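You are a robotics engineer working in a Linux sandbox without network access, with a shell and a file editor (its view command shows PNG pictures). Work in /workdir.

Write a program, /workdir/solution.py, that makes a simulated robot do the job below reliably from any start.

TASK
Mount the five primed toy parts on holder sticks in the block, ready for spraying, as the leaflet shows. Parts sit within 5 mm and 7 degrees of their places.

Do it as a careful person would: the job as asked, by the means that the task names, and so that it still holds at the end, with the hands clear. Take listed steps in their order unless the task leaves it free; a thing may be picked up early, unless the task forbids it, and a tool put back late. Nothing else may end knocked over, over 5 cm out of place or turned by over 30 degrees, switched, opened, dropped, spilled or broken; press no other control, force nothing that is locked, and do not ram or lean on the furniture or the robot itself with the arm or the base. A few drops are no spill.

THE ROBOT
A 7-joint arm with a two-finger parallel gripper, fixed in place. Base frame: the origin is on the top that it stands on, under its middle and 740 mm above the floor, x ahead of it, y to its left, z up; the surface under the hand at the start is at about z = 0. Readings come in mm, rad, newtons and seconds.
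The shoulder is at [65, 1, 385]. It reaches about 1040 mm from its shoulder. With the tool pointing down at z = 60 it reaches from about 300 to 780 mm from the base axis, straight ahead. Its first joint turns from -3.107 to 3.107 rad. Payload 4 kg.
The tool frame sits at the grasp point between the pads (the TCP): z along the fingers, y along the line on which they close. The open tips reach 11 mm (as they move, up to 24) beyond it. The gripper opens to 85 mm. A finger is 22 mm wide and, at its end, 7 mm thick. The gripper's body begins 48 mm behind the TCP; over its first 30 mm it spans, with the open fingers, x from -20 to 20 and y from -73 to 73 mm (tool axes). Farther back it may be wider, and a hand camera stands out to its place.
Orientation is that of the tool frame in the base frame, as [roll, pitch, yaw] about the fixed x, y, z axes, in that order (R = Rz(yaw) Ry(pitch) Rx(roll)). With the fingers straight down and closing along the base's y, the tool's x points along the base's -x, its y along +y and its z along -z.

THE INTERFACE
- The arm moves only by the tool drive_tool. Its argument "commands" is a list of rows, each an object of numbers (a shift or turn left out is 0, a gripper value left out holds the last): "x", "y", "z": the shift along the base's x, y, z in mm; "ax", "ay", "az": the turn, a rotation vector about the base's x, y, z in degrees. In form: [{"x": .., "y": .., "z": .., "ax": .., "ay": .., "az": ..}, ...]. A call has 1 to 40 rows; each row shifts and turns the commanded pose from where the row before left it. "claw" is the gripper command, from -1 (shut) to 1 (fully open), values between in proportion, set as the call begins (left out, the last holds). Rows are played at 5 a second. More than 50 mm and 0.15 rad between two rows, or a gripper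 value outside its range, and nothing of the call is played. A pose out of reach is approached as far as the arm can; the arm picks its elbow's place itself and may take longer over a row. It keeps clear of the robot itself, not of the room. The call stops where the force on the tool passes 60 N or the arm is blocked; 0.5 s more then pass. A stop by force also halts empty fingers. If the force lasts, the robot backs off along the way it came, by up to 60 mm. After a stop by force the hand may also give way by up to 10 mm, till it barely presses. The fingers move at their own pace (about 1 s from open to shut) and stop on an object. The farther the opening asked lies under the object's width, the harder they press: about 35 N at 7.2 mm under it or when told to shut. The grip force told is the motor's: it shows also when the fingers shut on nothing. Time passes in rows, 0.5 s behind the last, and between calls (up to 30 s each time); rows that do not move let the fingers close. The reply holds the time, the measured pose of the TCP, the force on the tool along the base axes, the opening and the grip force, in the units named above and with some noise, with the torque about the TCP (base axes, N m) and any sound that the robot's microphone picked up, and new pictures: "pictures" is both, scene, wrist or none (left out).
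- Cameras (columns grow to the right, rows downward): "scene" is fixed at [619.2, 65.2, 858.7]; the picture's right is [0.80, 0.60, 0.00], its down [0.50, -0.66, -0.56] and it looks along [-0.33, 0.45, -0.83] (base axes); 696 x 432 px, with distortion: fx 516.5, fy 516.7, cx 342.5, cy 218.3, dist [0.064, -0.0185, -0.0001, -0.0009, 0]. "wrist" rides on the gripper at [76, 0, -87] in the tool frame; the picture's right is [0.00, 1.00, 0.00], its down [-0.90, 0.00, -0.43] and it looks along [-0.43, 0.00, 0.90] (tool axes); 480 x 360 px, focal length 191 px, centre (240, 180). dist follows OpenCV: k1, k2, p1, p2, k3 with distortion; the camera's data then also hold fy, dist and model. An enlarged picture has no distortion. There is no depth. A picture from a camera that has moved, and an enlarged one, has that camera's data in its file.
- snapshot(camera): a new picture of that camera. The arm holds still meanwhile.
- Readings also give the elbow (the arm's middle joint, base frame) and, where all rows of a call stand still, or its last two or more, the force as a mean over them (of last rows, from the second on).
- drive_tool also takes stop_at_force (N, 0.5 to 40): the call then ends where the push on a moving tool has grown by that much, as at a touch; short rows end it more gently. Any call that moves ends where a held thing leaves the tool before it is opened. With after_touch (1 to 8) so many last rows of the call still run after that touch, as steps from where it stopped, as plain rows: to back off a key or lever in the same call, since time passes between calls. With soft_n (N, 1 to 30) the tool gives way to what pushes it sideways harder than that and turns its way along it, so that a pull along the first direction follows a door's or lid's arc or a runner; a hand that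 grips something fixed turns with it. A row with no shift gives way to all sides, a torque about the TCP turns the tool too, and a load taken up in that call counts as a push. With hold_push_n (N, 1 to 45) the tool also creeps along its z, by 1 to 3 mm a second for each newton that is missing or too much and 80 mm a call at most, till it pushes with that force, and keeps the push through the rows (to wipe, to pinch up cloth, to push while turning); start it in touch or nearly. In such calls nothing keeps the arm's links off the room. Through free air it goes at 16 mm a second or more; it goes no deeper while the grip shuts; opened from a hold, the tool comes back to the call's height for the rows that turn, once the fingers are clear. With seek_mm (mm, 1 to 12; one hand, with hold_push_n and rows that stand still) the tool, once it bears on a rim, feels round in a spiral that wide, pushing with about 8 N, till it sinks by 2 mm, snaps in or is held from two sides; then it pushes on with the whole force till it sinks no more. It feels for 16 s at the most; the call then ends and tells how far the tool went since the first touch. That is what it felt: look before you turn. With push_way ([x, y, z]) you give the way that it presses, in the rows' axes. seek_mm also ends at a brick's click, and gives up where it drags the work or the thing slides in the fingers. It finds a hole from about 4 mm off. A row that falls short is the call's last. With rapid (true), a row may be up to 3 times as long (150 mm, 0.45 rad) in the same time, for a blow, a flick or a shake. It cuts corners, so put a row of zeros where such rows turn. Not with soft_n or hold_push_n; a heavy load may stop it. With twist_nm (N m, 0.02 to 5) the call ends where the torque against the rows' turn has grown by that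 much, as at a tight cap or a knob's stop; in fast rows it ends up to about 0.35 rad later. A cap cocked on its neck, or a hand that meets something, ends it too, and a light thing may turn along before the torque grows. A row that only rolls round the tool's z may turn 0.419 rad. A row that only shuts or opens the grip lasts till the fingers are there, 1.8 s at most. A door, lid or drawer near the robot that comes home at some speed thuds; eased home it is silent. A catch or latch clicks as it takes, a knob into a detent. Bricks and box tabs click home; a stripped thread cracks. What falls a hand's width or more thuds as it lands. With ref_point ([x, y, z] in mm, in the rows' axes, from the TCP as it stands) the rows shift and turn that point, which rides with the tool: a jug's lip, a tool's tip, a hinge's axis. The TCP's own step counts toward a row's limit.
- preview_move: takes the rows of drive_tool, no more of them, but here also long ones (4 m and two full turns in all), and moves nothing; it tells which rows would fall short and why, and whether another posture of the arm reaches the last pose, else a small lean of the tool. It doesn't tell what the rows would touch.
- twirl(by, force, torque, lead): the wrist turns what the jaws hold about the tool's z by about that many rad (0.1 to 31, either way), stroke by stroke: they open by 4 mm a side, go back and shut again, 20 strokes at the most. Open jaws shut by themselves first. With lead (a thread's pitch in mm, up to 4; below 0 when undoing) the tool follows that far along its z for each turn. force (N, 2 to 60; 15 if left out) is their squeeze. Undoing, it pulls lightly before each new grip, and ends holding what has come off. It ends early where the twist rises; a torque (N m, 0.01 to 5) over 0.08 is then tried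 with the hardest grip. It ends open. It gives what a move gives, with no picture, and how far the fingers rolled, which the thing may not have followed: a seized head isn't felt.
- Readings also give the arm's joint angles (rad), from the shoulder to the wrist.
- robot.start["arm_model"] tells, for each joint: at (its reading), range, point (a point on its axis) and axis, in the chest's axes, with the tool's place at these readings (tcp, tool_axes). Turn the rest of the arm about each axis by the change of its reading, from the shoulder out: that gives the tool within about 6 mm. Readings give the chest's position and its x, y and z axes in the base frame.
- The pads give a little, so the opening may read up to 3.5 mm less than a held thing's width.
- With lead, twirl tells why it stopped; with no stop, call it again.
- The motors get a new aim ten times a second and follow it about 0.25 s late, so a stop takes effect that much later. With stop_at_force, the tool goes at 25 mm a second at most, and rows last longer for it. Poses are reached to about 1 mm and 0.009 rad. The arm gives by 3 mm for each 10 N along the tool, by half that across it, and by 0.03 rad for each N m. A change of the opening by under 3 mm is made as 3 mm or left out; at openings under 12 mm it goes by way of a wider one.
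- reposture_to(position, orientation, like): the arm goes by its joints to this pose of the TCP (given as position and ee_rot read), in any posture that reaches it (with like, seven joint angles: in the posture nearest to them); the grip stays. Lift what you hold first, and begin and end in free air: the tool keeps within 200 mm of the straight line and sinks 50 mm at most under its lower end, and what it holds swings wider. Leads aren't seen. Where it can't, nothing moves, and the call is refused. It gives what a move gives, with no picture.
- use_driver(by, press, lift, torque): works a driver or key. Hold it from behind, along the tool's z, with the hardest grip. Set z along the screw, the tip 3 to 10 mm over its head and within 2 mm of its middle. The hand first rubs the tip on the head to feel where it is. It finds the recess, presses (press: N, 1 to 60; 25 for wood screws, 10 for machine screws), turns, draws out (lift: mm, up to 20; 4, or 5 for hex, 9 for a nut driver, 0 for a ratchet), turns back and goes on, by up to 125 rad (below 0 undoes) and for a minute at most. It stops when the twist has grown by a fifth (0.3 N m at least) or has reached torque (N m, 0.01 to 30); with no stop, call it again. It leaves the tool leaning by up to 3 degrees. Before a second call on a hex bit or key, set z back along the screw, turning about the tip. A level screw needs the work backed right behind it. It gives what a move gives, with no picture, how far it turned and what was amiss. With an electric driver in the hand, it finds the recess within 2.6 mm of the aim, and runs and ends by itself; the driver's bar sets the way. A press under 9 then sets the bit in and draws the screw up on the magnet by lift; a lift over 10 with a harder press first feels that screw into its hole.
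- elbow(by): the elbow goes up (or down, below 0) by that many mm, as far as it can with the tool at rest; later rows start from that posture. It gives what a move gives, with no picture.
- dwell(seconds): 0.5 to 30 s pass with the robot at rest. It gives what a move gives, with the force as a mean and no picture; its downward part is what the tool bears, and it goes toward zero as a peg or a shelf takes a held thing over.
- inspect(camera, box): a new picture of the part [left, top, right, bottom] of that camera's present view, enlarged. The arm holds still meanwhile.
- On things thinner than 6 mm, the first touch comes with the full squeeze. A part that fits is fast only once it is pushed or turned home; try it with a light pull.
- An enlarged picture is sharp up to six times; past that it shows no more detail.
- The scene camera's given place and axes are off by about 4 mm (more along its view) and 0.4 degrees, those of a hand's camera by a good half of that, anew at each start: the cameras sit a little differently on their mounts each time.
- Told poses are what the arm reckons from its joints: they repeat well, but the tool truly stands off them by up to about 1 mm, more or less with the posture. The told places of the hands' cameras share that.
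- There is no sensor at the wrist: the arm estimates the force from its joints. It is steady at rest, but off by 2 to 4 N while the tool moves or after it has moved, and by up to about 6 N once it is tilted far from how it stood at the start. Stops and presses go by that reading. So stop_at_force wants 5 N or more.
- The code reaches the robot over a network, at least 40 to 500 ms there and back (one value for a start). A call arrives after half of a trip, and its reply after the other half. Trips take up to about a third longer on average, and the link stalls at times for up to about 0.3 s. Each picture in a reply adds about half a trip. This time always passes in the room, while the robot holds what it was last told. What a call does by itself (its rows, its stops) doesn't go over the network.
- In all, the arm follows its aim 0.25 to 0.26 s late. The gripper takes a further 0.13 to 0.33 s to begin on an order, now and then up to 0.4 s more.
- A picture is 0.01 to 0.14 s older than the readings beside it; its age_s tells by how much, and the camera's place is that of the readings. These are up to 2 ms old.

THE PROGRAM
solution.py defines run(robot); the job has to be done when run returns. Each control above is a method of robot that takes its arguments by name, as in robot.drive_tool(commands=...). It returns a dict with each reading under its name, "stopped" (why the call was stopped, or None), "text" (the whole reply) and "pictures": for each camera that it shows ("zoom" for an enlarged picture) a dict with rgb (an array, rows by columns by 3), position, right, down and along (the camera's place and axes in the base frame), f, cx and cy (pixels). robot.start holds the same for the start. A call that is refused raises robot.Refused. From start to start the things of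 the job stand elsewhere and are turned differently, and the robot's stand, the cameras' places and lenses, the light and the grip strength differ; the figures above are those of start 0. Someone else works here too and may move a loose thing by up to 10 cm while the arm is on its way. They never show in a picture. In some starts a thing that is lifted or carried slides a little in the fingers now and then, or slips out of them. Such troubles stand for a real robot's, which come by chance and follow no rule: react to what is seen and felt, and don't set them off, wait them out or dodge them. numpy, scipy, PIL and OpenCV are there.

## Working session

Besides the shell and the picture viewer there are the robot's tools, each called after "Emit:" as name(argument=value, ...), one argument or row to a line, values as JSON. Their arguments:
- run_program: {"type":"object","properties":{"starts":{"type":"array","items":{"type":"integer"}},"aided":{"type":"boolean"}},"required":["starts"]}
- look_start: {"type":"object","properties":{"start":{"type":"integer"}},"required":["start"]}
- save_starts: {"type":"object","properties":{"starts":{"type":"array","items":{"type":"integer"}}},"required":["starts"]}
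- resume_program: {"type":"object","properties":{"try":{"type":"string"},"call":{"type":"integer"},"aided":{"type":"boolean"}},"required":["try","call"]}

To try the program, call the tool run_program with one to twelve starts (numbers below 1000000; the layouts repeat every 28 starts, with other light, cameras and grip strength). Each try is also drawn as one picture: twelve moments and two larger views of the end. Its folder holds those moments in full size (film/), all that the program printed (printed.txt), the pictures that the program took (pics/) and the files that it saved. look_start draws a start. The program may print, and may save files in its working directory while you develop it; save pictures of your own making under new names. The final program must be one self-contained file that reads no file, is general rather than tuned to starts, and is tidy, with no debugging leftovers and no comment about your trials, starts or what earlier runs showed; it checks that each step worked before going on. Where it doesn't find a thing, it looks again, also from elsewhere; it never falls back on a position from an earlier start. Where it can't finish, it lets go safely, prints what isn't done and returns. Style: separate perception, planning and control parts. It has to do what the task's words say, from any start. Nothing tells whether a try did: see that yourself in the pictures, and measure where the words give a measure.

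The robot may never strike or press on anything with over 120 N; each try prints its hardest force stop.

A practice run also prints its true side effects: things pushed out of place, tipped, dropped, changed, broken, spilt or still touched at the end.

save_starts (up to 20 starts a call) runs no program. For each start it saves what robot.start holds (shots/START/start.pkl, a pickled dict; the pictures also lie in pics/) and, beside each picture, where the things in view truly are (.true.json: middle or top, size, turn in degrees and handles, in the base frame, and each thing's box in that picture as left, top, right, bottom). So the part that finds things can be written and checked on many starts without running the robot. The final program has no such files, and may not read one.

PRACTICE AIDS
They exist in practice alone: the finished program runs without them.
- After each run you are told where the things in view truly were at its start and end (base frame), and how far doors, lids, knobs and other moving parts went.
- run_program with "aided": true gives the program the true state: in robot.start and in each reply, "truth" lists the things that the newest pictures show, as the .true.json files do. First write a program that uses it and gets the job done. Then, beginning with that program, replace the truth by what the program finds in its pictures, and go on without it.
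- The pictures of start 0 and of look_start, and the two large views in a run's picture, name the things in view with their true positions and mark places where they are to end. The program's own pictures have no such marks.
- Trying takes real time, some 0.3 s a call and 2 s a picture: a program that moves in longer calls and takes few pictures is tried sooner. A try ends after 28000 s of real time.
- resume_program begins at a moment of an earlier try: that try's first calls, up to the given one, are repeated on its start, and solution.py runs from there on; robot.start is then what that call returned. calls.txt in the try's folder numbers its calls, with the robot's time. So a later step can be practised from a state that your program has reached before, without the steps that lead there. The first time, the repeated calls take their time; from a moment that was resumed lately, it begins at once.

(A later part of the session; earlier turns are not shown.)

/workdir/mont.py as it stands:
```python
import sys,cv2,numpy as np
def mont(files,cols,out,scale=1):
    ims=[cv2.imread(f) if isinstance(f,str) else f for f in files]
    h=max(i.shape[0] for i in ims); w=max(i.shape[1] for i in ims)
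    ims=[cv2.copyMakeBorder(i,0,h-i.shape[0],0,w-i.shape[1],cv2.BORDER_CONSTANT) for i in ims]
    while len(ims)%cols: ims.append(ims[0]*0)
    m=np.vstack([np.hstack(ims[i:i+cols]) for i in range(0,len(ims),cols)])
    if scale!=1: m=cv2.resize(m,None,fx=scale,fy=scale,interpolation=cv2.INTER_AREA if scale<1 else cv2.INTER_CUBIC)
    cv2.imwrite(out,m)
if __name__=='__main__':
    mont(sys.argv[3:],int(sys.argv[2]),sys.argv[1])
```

View /workdir/runs/042_start213/film.png

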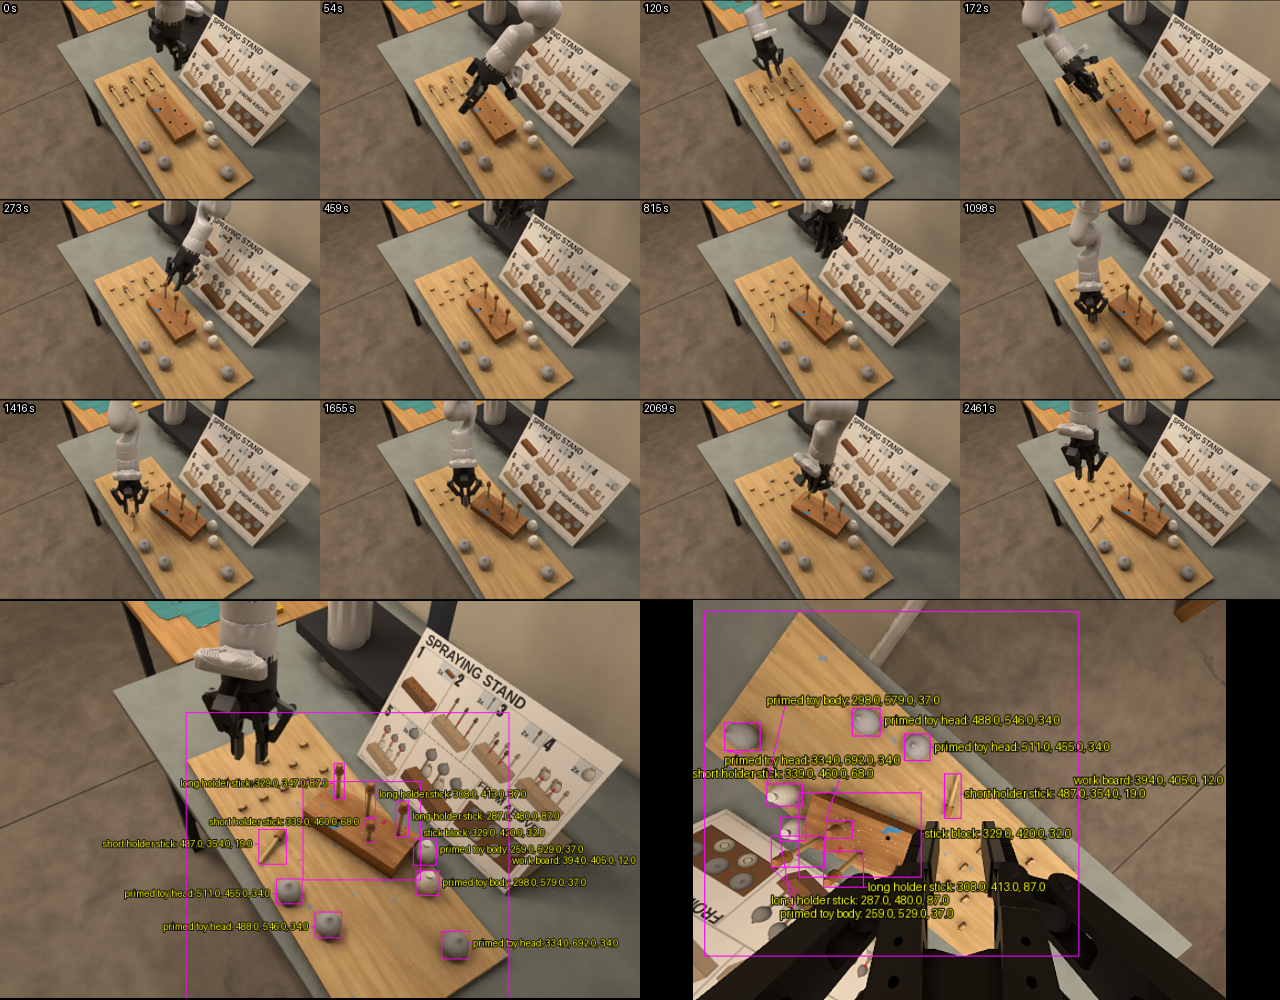

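```bash
cd /workdir; wc -l runs/042_start213/calls.txt; ls runs/042_start213/pics | wc -l; ls runs/042_start213/pics | head -8; cat dev.py | head -120; cat st.py
```

```text
1177 runs/042_start213/calls.txt
1202
000_scene.json
000_scene.png
000_wrist.json
000_wrist.png
002_scene.json
002_scene.png
004_scene.json
004_scene.png
"""Development wrapper: logs what the job does and keeps every view with the fits made on it."""
import sys,time,pickle,traceback; sys.path.insert(0,'/workdir')
import sol, viz
from viz import *
TROUBLES=6; RESUME=None; LOG=None; T0=time.time()
def log(*a):
    print(f'{time.time()-T0:5.0f}',*a,file=LOG,flush=True)
def fmt(x):
    if isinstance(x,Thing): return f'{x.kind.name[:5]}@{x.middle.round(1)}t{degrees_between(axis_of(x.pose),UP):.1f}m{x.match:.2f}s{x.shown:.1f}'
    return str(x)
STATE={'n':0,'depth':0,'job':None}
def save(tag,views,things,others=()):
    ims=[]
    for v in views[:6]:
        im=draw(v,things,balls=()); ims.append(cv2.resize(im,(int(im.shape[1]*360/im.shape[0]),360),interpolation=cv2.INTER_AREA))
    STATE['n']+=1; name=f'o{STATE["n"]:03d}_{tag}'; mont(ims,min(len(ims),3),name+'.jpg'); return name
def wrap_fn(name,views_at):
    f=getattr(sol,name)
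    def g(*a,**k):
        r=f(*a,**k); vs=a[views_at]
        extra=''
        if name in('find_held','follow'): extra='moved '+str((r.middle-a[0].middle).round(1))+f' {degrees_between(axis_of(r.pose),axis_of(a[0].pose)):.1f}deg per view '+str(np.round([match_of(r,[v]) for v in vs],2).tolist())
        tag=save(name,vs,[r]); log('   ',name,fmt(r),extra,tag)
        if name in('find_block','find_leaflet'): pickle.dump(dict(views=[pack(v) for v in vs],board=a[1].pose),open(tag+'.pkl','wb'))
        if name=='find_held': pickle.dump(dict(kind=a[0].kind.name,pose=a[0].pose,tool=a[1],views=[pack(v) for v in vs]),open(tag+'.pkl','wb'))
        return r
    setattr(sol,name,g)
for n,i in (('find_board',0),('find_block',0),('find_leaflet',0),('identify_part',1),('follow',1),('find_held',2)): wrap_fn(n,i)
_is=sol.identify_stick
def is_(cork,views,world,others):
    r=_is(cork,views,world,others); log('    stick',cork.round(0),fmt(r[0][0]),fmt(r[1][0]),f'bonus {r[0][1]:.2f}'); return r
sol.identify_stick=is_
_rf=Job.refind_slabs
def rf_(self,views):
    b0=self.world.board; _rf(self,views); STATE['n']+=1; STATE['views']=views
    log('  board',(self.world.board.middle-b0.middle).round(1),f'{self.world.board.match:.2f}',f'o{STATE["n"]:03d}_stock.pkl')
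    pickle.dump(dict(views=[pack(v) for v in views],world=pack_world(self.world)),open(f'o{STATE["n"]:03d}_stock.pkl','wb'))
Job.refind_slabs=rf_
_fit=sol.fit
def fit_(plays,views,reaches,others=()):
    before={b:b.pose.copy() for b in plays}; _fit(plays,views,reaches,others)
    if len(plays)>1:
        th=[b for b in plays if isinstance(b,Thing)]
        log('    joint',' | '.join((fmt(b) if b in th else b.name)+' d'+str((place_of(b.pose)-place_of(before[b])).round(1))+f'{np.degrees(np.linalg.norm(pose_error(b.pose,before[b])[1])):.1f}' for b in plays),save('joint',views,th))
sol.fit=fit_
_gone=sol.has_gone
def gone_(thing,views,others):
    r=_gone(thing,views,others); looks=[match_of(thing,[v],others,slack=1.5) for v in views]
    if r or (max(l[1] for l in looks)>.75 and max(l[0] for l in looks)<.35): log('    gone?',r,fmt(thing),np.round(looks,2).tolist(),save('gone',views,[thing]))
    return r
sol.has_gone=gone_
def wrap_m(cls,name,after=None):
    f=getattr(cls,name)
    def g(self,*a,**k):
        if not after: log(name,*[fmt(x) if isinstance(x,Thing) else getattr(x,'name',x if isinstance(x,(int,float)) else '') for x in a])
        r=f(self,*a,**k)
        if after: after(self,r,*a,**k)
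        return r
    setattr(cls,name,g)
for n in ('survey','get_bearings','mount','set_down','wind_up','examine_held'): wrap_m(Job,n)
wrap_m(Job,'measure_held',lambda s,r,v:s.in_doubt and log('  DOUBT'))
FORCE_EXAMINE=False; SEEN_KINDS=set()
def force(s,r,g):
    kind=g.thing.kind
    if FORCE_EXAMINE and s.held and kind not in SEEN_KINDS: SEEN_KINDS.add(kind); s.in_doubt=True
wrap_m(Job,'fetch',force)
wrap_m(Job,'take_stock',lambda s,r,again:log('  stock',[fmt(t) for t in s.world.loose],[(k[0].name[:5],k[1]) for k in s.world.mounted],save('found',STATE['views'],s.world.things)))
_fetch=Job.fetch
def fetch_(s,g):
    log('fetch',fmt(g.thing),'open',g.opening,'due',s.is_due,'held',place_of(g.held.pose).round(0),axis_of(g.held.pose).round(2)); return _fetch(s,g)
Job.fetch=fetch_
wrap_m(Job,'nudge',lambda s,r,p:log('NUDGE',place_of(p.stance.pose).round(0),axis_of(p.stance.pose).round(2),p.shift.round(0)))
wrap_m(Arm,'settle',lambda s,r,t:r or log('  UNSETTLED',pose_error(s.pose,t),s.force,s.angles))
wrap_m(Job,'travel',lambda s,r,st:log(f'  travel cost {st.cost:.1f} tilt {degrees_between(axis_of(st.pose),-UP):.0f}',s.arm.angles))
wrap_m(Job,'push_home',lambda s,r,mouth,seat:log('  push',r,'foot-seat',(place_of(s.carried_thing().pose)-seat).round(1),'F',STATE['last'].get('force')))
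wrap_m(Job,'book',lambda s,r,t,hole:log('  book',t.kind.name,hole,(t.kind,hole) in s.world.mounted,(t.middle-s.world.seat(t.kind,hole)-UP*t.kind.waist).round(1),f'{degrees_between(axis_of(t.pose),UP):.1f}'))
DROPS={}; TRIP=[0]
def inject(name,where):
    f=getattr(Job,name)
    def g(self,*a,**k):
        d=DROPS.get(TRIP[0])
        if where=='pick': TRIP[0]+=1; r=f(self,*a,**k); d=DROPS.get(TRIP[0])
        if d and d[0]==where and self.held:
            del DROPS[TRIP[0]]; log('INJECT DROP',d); STATE['dropped']=self.held.kind
            to=np.array(d[1],float)@(self.world.block.pose[:3,:3].T if where=='seat' else np.eye(3))
            self.arm.glide(shifted(self.arm.pose,to))
            if len(d)>2: self.arm.glide(turned_about(self.arm.pose,place_of(self.arm.pose),self.arm.pose[:3,1]*d[2]))
            self.arm.open_to(open_width(self.held.kind)); self.arm.open_to(0); self.check_grip()
        return r if where=='pick' else f(self,*a,**k)
    setattr(Job,name,g)
inject('fetch','pick'); inject('sight_seat','seat')
FORCE_PUSH=False
_cg=Planner.choose_grasp
def cg_(s,w,things,near,may_mount=True,tight=False):
    if FORCE_PUSH and STATE.get('dropped') and len(things)<=1 and things and things[0].kind is STATE['dropped']: return None
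    if FORCE_PUSH and STATE.get('dropped') and not may_mount: return None
    return _cg(s,w,things,near,may_mount,tight)
Planner.choose_grasp=cg_
wrap_m(Job,'nudge',lambda s,r,p:STATE.pop('dropped',None))
_sab=sol.sticks_at_block
def sab_(kind,views,world,others):
    r=_sab(kind,views,world,others); log('    at_block',[fmt(t) for t in r[:3]],save('at_block',views,r[:3])); return r
sol.sticks_at_block=sab_
class Spy:
    def __init__(s,r): s.r=r; s.start=r.start; s.Refused=r.Refused; s.n=0
    def __getattr__(s,name):
        f=getattr(s.r,name)
        def g(**k):
            s.n+=1
            try: r=f(**k)
            except s.r.Refused as e: log(f'   #{s.n} REFUSED',name,str(e)[:200]); raise
            if 'position' in r:
                STATE['last']=r
                keys=('time_s','position','ee_rot','force','ft_torque','opening','grasp_force','joint angles','elbow','chest','joints allow')
                extra=[l for l in r['text'].split('\n') if l and not l.startswith(keys)] if name!='snapshot' else []
                extra=[l for l in extra if not l.startswith(('mean force','stopped in','stops so far'))]
                if r['stopped'] or 'claw' in k or extra or max(map(abs,r['force']))>9: log(f'   #{s.n} {name} t{r["time_s"]:.0f}',r['position'],'open',r['opening'],'F',r['force'],(r['stopped'] or '')[:70],' '.join(l for l in extra if not l.startswith(('mean force','stopped in')))[:200])
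            return r
        return g
def run(robot):
import cv2,numpy as np,sys,glob
d=sys.argv[1]; ims=[cv2.imread(glob.glob(f'/workdir/runs/{d}/o{int(n):03d}_*.jpg')[0]) for n in sys.argv[3:]]
w=max(i.shape[1] for i in ims)
cv2.imwrite(f'/workdir/my/{sys.argv[2]}.png',np.vstack([cv2.copyMakeBorder(i,0,0,0,w-i.shape[1],0) for i in ims]))
```

```bash
cd /workdir && python3 - <<'E'
import glob,os,json
calls=[l.split() for l in open('runs/042_start213/calls.txt')]
pics={int(os.path.basename(p).split('_')[0]):os.path.basename(p) for p in glob.glob('runs/042_start213/pics/*.png')}
print(len(pics))
for c in calls:
    if 270<float(c[1])<830: print(c[0],c[1],c[3][:5],pics.get(int(c[0]),''),end=' | ')
E
cat runs/042_start213/pics/002_scene.json; sed -n 120,160p dev.py; cat viz.py
```

```text
600
144 270.5 drive  | 145 271.8 drive  | 146 272.1 inspe  | 147 272.5 inspe  | 148 281.4 drive  | 149 284.3 repos  | 150 285.8 repos 150_zoom.png | 151 288.0 repos 151_zoom.png | 152 291.1 repos  | 153 291.4 snaps  | 154 291.8 inspe  | 155 292.2 inspe  | 156 292.6 inspe 156_wrist.png | 157 294.2 drive 157_zoom.png | 158 296.8 drive 158_zoom.png | 159 298.0 drive 159_zoom.png | 160 299.6 drive  | 161 301.2 drive  | 162 302.9 drive 162_zoom.png | 163 303.1 inspe 163_zoom.png | 164 303.5 inspe  | 165 306.9 repos  | 166 309.4 repos  | 167 314.5 repos  | 168 316.8 repos  | 169 318.0 repos 169_zoom.png | 170 318.3 snaps 170_zoom.png | 171 318.6 inspe  | 172 319.1 inspe  | 173 319.5 inspe 173_zoom.png | 174 321.7 drive 174_zoom.png | 175 322.0 inspe  | 176 322.4 inspe  | 177 323.9 drive  | 178 325.1 drive  | 179 326.3 drive  | 180 328.5 drive  | 181 330.0 drive  | 182 331.3 drive 182_wrist.png | 183 332.7 drive 183_zoom.png | 184 334.1 drive 184_zoom.png | 185 336.3 repos 185_zoom.png | 186 340.3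 repos  | 187 340.6 inspe  | 188 341.0 inspe  | 189 341.4 inspe  | 190 341.8 inspe  | 191 342.2 inspe  | 192 342.7 inspe 192_zoom.png | 193 343.2 inspe 193_zoom.png | 194 343.7 inspe  | 195 376.3 repos  | 196 376.6 inspe  | 197 377.0 inspe  | 198 377.4 inspe  | 199 377.8 inspe  | 200 378.2 inspe 200_wrist.png | 201 378.6 inspe 201_zoom.png | 202 379.2 inspe 202_zoom.png | 203 379.6 inspe 203_zoom.png | 204 409.9 inspe  | 205 410.3 inspe  | 206 431.3 repos 206_zoom.png | 207 431.6 inspe 207_zoom.png | 208 432.0 inspe  | 209 432.3 inspe  | 210 432.7 inspe  | 211 433.2 inspe  | 212 433.5 inspe  | 213 434.2 inspe  | 214 434.6 inspe  | 215 436.6 inspe  | 216 437.1 inspe  | 217 458.9 repos  | 218 464.2 repos  | 219 466.5 repos 219_zoom.png | 220 466.8 inspe 220_zoom.png | 221 467.3 inspe 221_zoom.png | 222 467.7 inspe 222_zoom.png | 223 468.1 inspe 223_zoom.png | 224 468.4 inspe 224_zoom.png | 225 468.8 inspe 225_zoom.png | 226 469.4 inspe 226_zoom.png | 227 469.8 inspe  | 228 491.5 inspe  | 229 491.9 inspe 229_zoom.png | 230 513.9 drive 230_zoom.png | 231 518.6 repos 231_zoom.png | 232 520.7 repos 232_zoom.png | 233 521.0 snaps 233_zoom.png | 234 521.4 inspe 234_zoom.png | 235 521.9 inspe 235_zoom.png | 236 522.2 inspe 236_zoom.png | 237 523.8 drive 237_zoom.png | 238 526.4 drive  | 239 527.6 drive 239_zoom.png | 240 528.8 drive  | 241 529.9 drive 241_zoom.png | 242 531.5 drive  | 243 533.1 drive 243_zoom.png | 244 534.7 drive 244_zoom.png | 245 535.0 inspe 245_zoom.png | 246 535.4 inspe 246_zoom.png | 247 542.2 repos 247_zoom.png | 248 547.1 repos 248_zoom.png | 249 547.4 snaps 249_zoom.png | 250 547.8 inspe 250_zoom.png | 251 548.3 inspe 251_zoom.png | 252 548.7 inspe  | 253 551.2 drive  | 254 551.5 inspe  | 255 551.8 inspe  | 256 557.3 repos 256_zoom.png | 257 559.7 repos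 257_zoom.png | 258 562.1 repos 258_zoom.png | 259 564.5 repos 259_zoom.png | 260 566.9 repos 260_zoom.png | 261 567.1 inspe 261_zoom.png | 262 567.6 inspe 262_zoom.png | 263 568.0 inspe 263_zoom.png | 264 568.3 inspe 264_zoom.png | 265 568.7 inspe  | 266 569.1 inspe 266_zoom.png | 267 572.2 inspe  | 268 572.6 inspe  | 269 604.1 repos  | 270 609.1 repos  | 271 611.4 repos 271_wrist.png | 272 611.6 snaps 272_zoom.png | 273 612.0 inspe 273_zoom.png | 274 612.5 inspe 274_zoom.png | 275 612.9 inspe  | 276 614.6 drive  | 277 617.3 drive  | 278 619.1 drive  | 279 620.5 drive  | 280 621.5 drive  | 281 626.4 repos  | 282 626.6 inspe  | 283 627.0 inspe 283_zoom.png | 284 627.4 inspe 284_zoom.png | 285 627.8 inspe  | 286 628.2 inspe  | 287 628.7 inspe  | 288 629.3 inspe 288_wrist.png | 289 629.6 inspe 289_zoom.png | 290 661.3 drive 290_zoom.png | 291 666.5 repos 291_zoom.png | 292 666.7 snaps  | 293 667.1 inspe 293_zoom.png | 294 667.5 inspe 294_zoom.png | 295 667.9 inspe  | 296 669.5 drive  | 297 672.0 drive  | 298 673.2 drive  | 299 674.4 drive  | 300 676.0 drive 300_zoom.png | 301 677.6 drive 301_zoom.png | 302 679.6 drive 302_zoom.png | 303 679.9 inspe 303_zoom.png | 304 680.3 inspe 304_zoom.png | 305 685.0 repos 305_zoom.png | 306 687.0 repos 306_zoom.png | 307 689.1 repos 307_zoom.png | 308 690.2 repos  | 309 690.6 snaps  | 310 691.0 inspe  | 311 691.5 inspe  | 312 692.0 inspe 312_wrist.png | 313 697.1 repos 313_zoom.png | 314 697.4 inspe 314_zoom.png | 315 697.8 inspe 315_zoom.png | 316 703.0 repos  | 317 705.1 repos  | 318 705.3 snaps  | 319 705.7 inspe  | 320 706.1 inspe  | 321 706.5 inspe  | 322 712.4 repos 322_zoom.png | 323 714.5 repos 323_zoom.png | 324 716.7 repos 324_zoom.png | 325 716.9 inspe 325_zoom.png | 326 717.3 inspe 326_zoom.png | 327 717.7 inspe 327_zoom.png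 | 328 718.1 inspe 328_zoom.png | 329 718.4 inspe 329_zoom.png | 330 718.8 inspe  | 331 719.4 inspe  | 332 719.7 inspe  | 333 755.5 repos 333_wrist.png | 334 755.8 inspe 334_zoom.png | 335 756.2 inspe 335_zoom.png | 336 759.0 repos 336_zoom.png | 337 763.2 repos  | 338 765.4 repos  | 339 765.6 snaps  | 340 766.0 inspe  | 341 766.5 inspe  | 342 766.9 inspe  | 343 768.6 drive  | 344 771.2 drive 344_zoom.png | 345 773.0 drive 345_zoom.png | 346 774.3 drive  | 347 775.3 drive  | 348 780.5 repos  | 349 780.8 inspe  | 350 781.2 inspe 350_wrist.png | 351 781.6 inspe 351_zoom.png | 352 782.0 inspe 352_zoom.png | 353 782.4 inspe 353_zoom.png | 354 782.7 inspe  | 355 783.3 inspe  | 356 783.6 inspe 356_zoom.png | 357 815.1 drive 357_zoom.png | 358 820.4 repos  | 359 820.7 snaps  | 360 821.0 inspe 360_wrist.png | 361 821.5 inspe 361_zoom.png | 362 821.9 inspe 362_zoom.png | 363 823.4 drive 363_zoom.png | 364 826.0 drive  | 365 827.1 drive  | 366 828.3 drive  | {"position": [718.8, 846.8, 867.3], "right": [-0.8311, 0.556, 0.0], "down": [0.4457, 0.6662, -0.598], "along": [-0.3325, -0.497, -0.8015], "f": 574.4, "cx": 342.5, "cy": 218.3, "fy": 574.6, "dist": [0.064, -0.0185, -0.0001, -0.0009, 0], "model": "radial", "age_s": 0.069}def run(robot):
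    global LOG,T0
    LOG=open('log.txt','w'); T0=time.time(); said=[]
    def say(*a): log('PRINT',*a); said.append(' '.join(map(str,a)))
    sol.print=say; Job.MOST_TROUBLES=TROUBLES
    try:
        spy=Spy(robot)
        if RESUME:
            now=spy.start; spy.start=pickle.load(open(f'/workdir/shots/{RESUME[0]}/start.pkl','rb')); j=Job(spy); j.arm.read(now)
            d=pickle.load(open('/workdir/runs/'+RESUME[1],'rb')); j.world=unpack_world(d['world']); j.calibrated=True
            j.eyes.wrist.pose,j.eyes.scene.pose=d['views'][0]['cam'][1],d['views'][1]['cam'][1]
            for k in j.world.mounted: j.mountings[k]=1
            j.run()
        else: sol.run(spy)
    except Exception: log(traceback.format_exc()); print(traceback.format_exc()[-600:])
    print('; '.join(s for s in said if not s.startswith('Mounted')),f'[{time.time()-T0:.0f}s]')
_rk=sol.racked
def rk_(thing,views,world,others):
    r=_rk(thing,views,world,others)
    if thing.kind in STICKS: log('    racked',fmt(thing),'->',fmt(r) if r is not thing else 'same')
    return r
sol.racked=rk_
import cv2,numpy as np,json,pickle
import sol
from sol import *
from mont import mont
np.set_printoptions(precision=2,suppress=True,linewidth=170)
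def pic(path):
    d=json.load(open(path.replace('.png','.json'))); d={k:(np.array(v) if isinstance(v,list) else v) for k,v in d.items()}
    d['rgb']=cv2.imread(path)[:,:,::-1].copy(); return d
def draw(view,things,rgb=None,scale=1,balls=(),crop=None):
    if rgb is None: rgb=view.rgb
    im=cv2.resize(rgb[:,:,::-1],None,fx=scale,fy=scale,interpolation=cv2.INTER_CUBIC).copy()
    allp=[]
    for t in things:
        p,tg=outline(t.kind,t.pose,view); s=view.sees(p,balls); u=(view.project(p)+.5)*scale-.5
        allp.append(u)
        for x,ok in zip(u,s):
            if abs(x).max()<1e4: cv2.circle(im,tuple(int(round(v*8)) for v in x),8,(0,255,0) if ok else (0,0,255),-1,cv2.LINE_AA,3)
        x=u.min(0)
        if abs(x).max()<1e4: cv2.putText(im,f'{t.kind.name[:2]}{t.match:.2f}',(int(x[0]),int(x[1])-3),0,.4,(255,0,0),1)
    if crop is not None:
        u=np.vstack(allp); a=np.maximum(u.min(0)-crop,0).astype(int); b=(u.max(0)+crop).astype(int); im=im[a[1]:b[1],a[0]:b[0]]
    return im
_init=View.__init__
def _keep(self,picture,*a,**k):
    _init(self,picture,*a,**k); self.rgb=picture['rgb']; self.picture=picture
View.__init__=_keep
def load_log(path):
    log=pickle.load(open(path+'/log.pkl','rb')); cams={'scene':Camera('scene'),'wrist':Camera('wrist')}
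    for e in log:
        e['view']=View(e['picture'],cams[e['cam']],[Box(*b) for b in e['blinds']])
    return log,cams

def pack(v): return dict(picture=v.picture,cam=(v.camera.name,v.camera.pose),blinds=[(b.frame,b.low,b.high) for b in v.blinds])
def unpack(d): return View(d['picture'],Camera(*d['cam']),[Box(*b) for b in d['blinds']])
KINDS={k.name:k for k in KIT}
ALLK={k.name:k for k in list(KIT)+[BOARD,BLOCK,LEAFLET]}
def pack_world(w):
    p=lambda t:t and (t.kind.name,t.pose)
    return dict(board=p(w.board),leaflet=p(w.leaflet),block=p(w.block),rack=w.rack,loose=[p(t) for t in w.loose],mounted={(k.name,h):p(t) for (k,h),t in w.mounted.items()})
def unpack_world(d):
    u=lambda t:t and Thing(ALLK[t[0]],t[1])
    return World(u(d['board']),u(d['leaflet']),u(d['block']),(d['rack'] if abs(d['rack'][:3,3]).max()<30 else inverse(d['board'][1])@d['rack']) if isinstance(d['rack'],np.ndarray) else (pose_of((0,-4,0)) if d['rack'] else None),[u(t) for t in d['loose']],{(ALLK[k],h):u(t) for (k,h),t in d['mounted'].items()})
```

```bash
cd /workdir && cat > pm.py <<'E'
"""pm.py RUN name lo hi [cols] [w] : montage of the program's pictures lo..hi"""
import sys,glob,os,cv2,numpy as np
run,name,lo,hi=sys.argv[1],sys.argv[2],int(sys.argv[3]),int(sys.argv[4]); cols=int(sys.argv[5]) if len(sys.argv)>5 else 6; w=int(sys.argv[6]) if len(sys.argv)>6 else 300
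pics=sorted((int(os.path.basename(p).split('_')[0]),p) for p in glob.glob(f'/workdir/runs/{run}/pics/*.png'))
ims=[]
for n,p in pics:
    if lo<=n<=hi:
        im=cv2.resize(cv2.imread(p),(w,int(w*.7)),interpolation=cv2.INTER_AREA); cv2.putText(im,str(n),(3,16),0,.6,(255,255,0),2); ims.append(im)
while len(ims)%cols: ims.append(ims[0]*0)
cv2.imwrite(f'/workdir/my/{name}.png',np.vstack([np.hstack(ims[i:i+cols]) for i in range(0,len(ims),cols)]))
E
python3 pm.py 042_start213 a 182 252 6 300; python3 pm.py 042_start213 b 256 336 7 270
```

```text
(no output)
```

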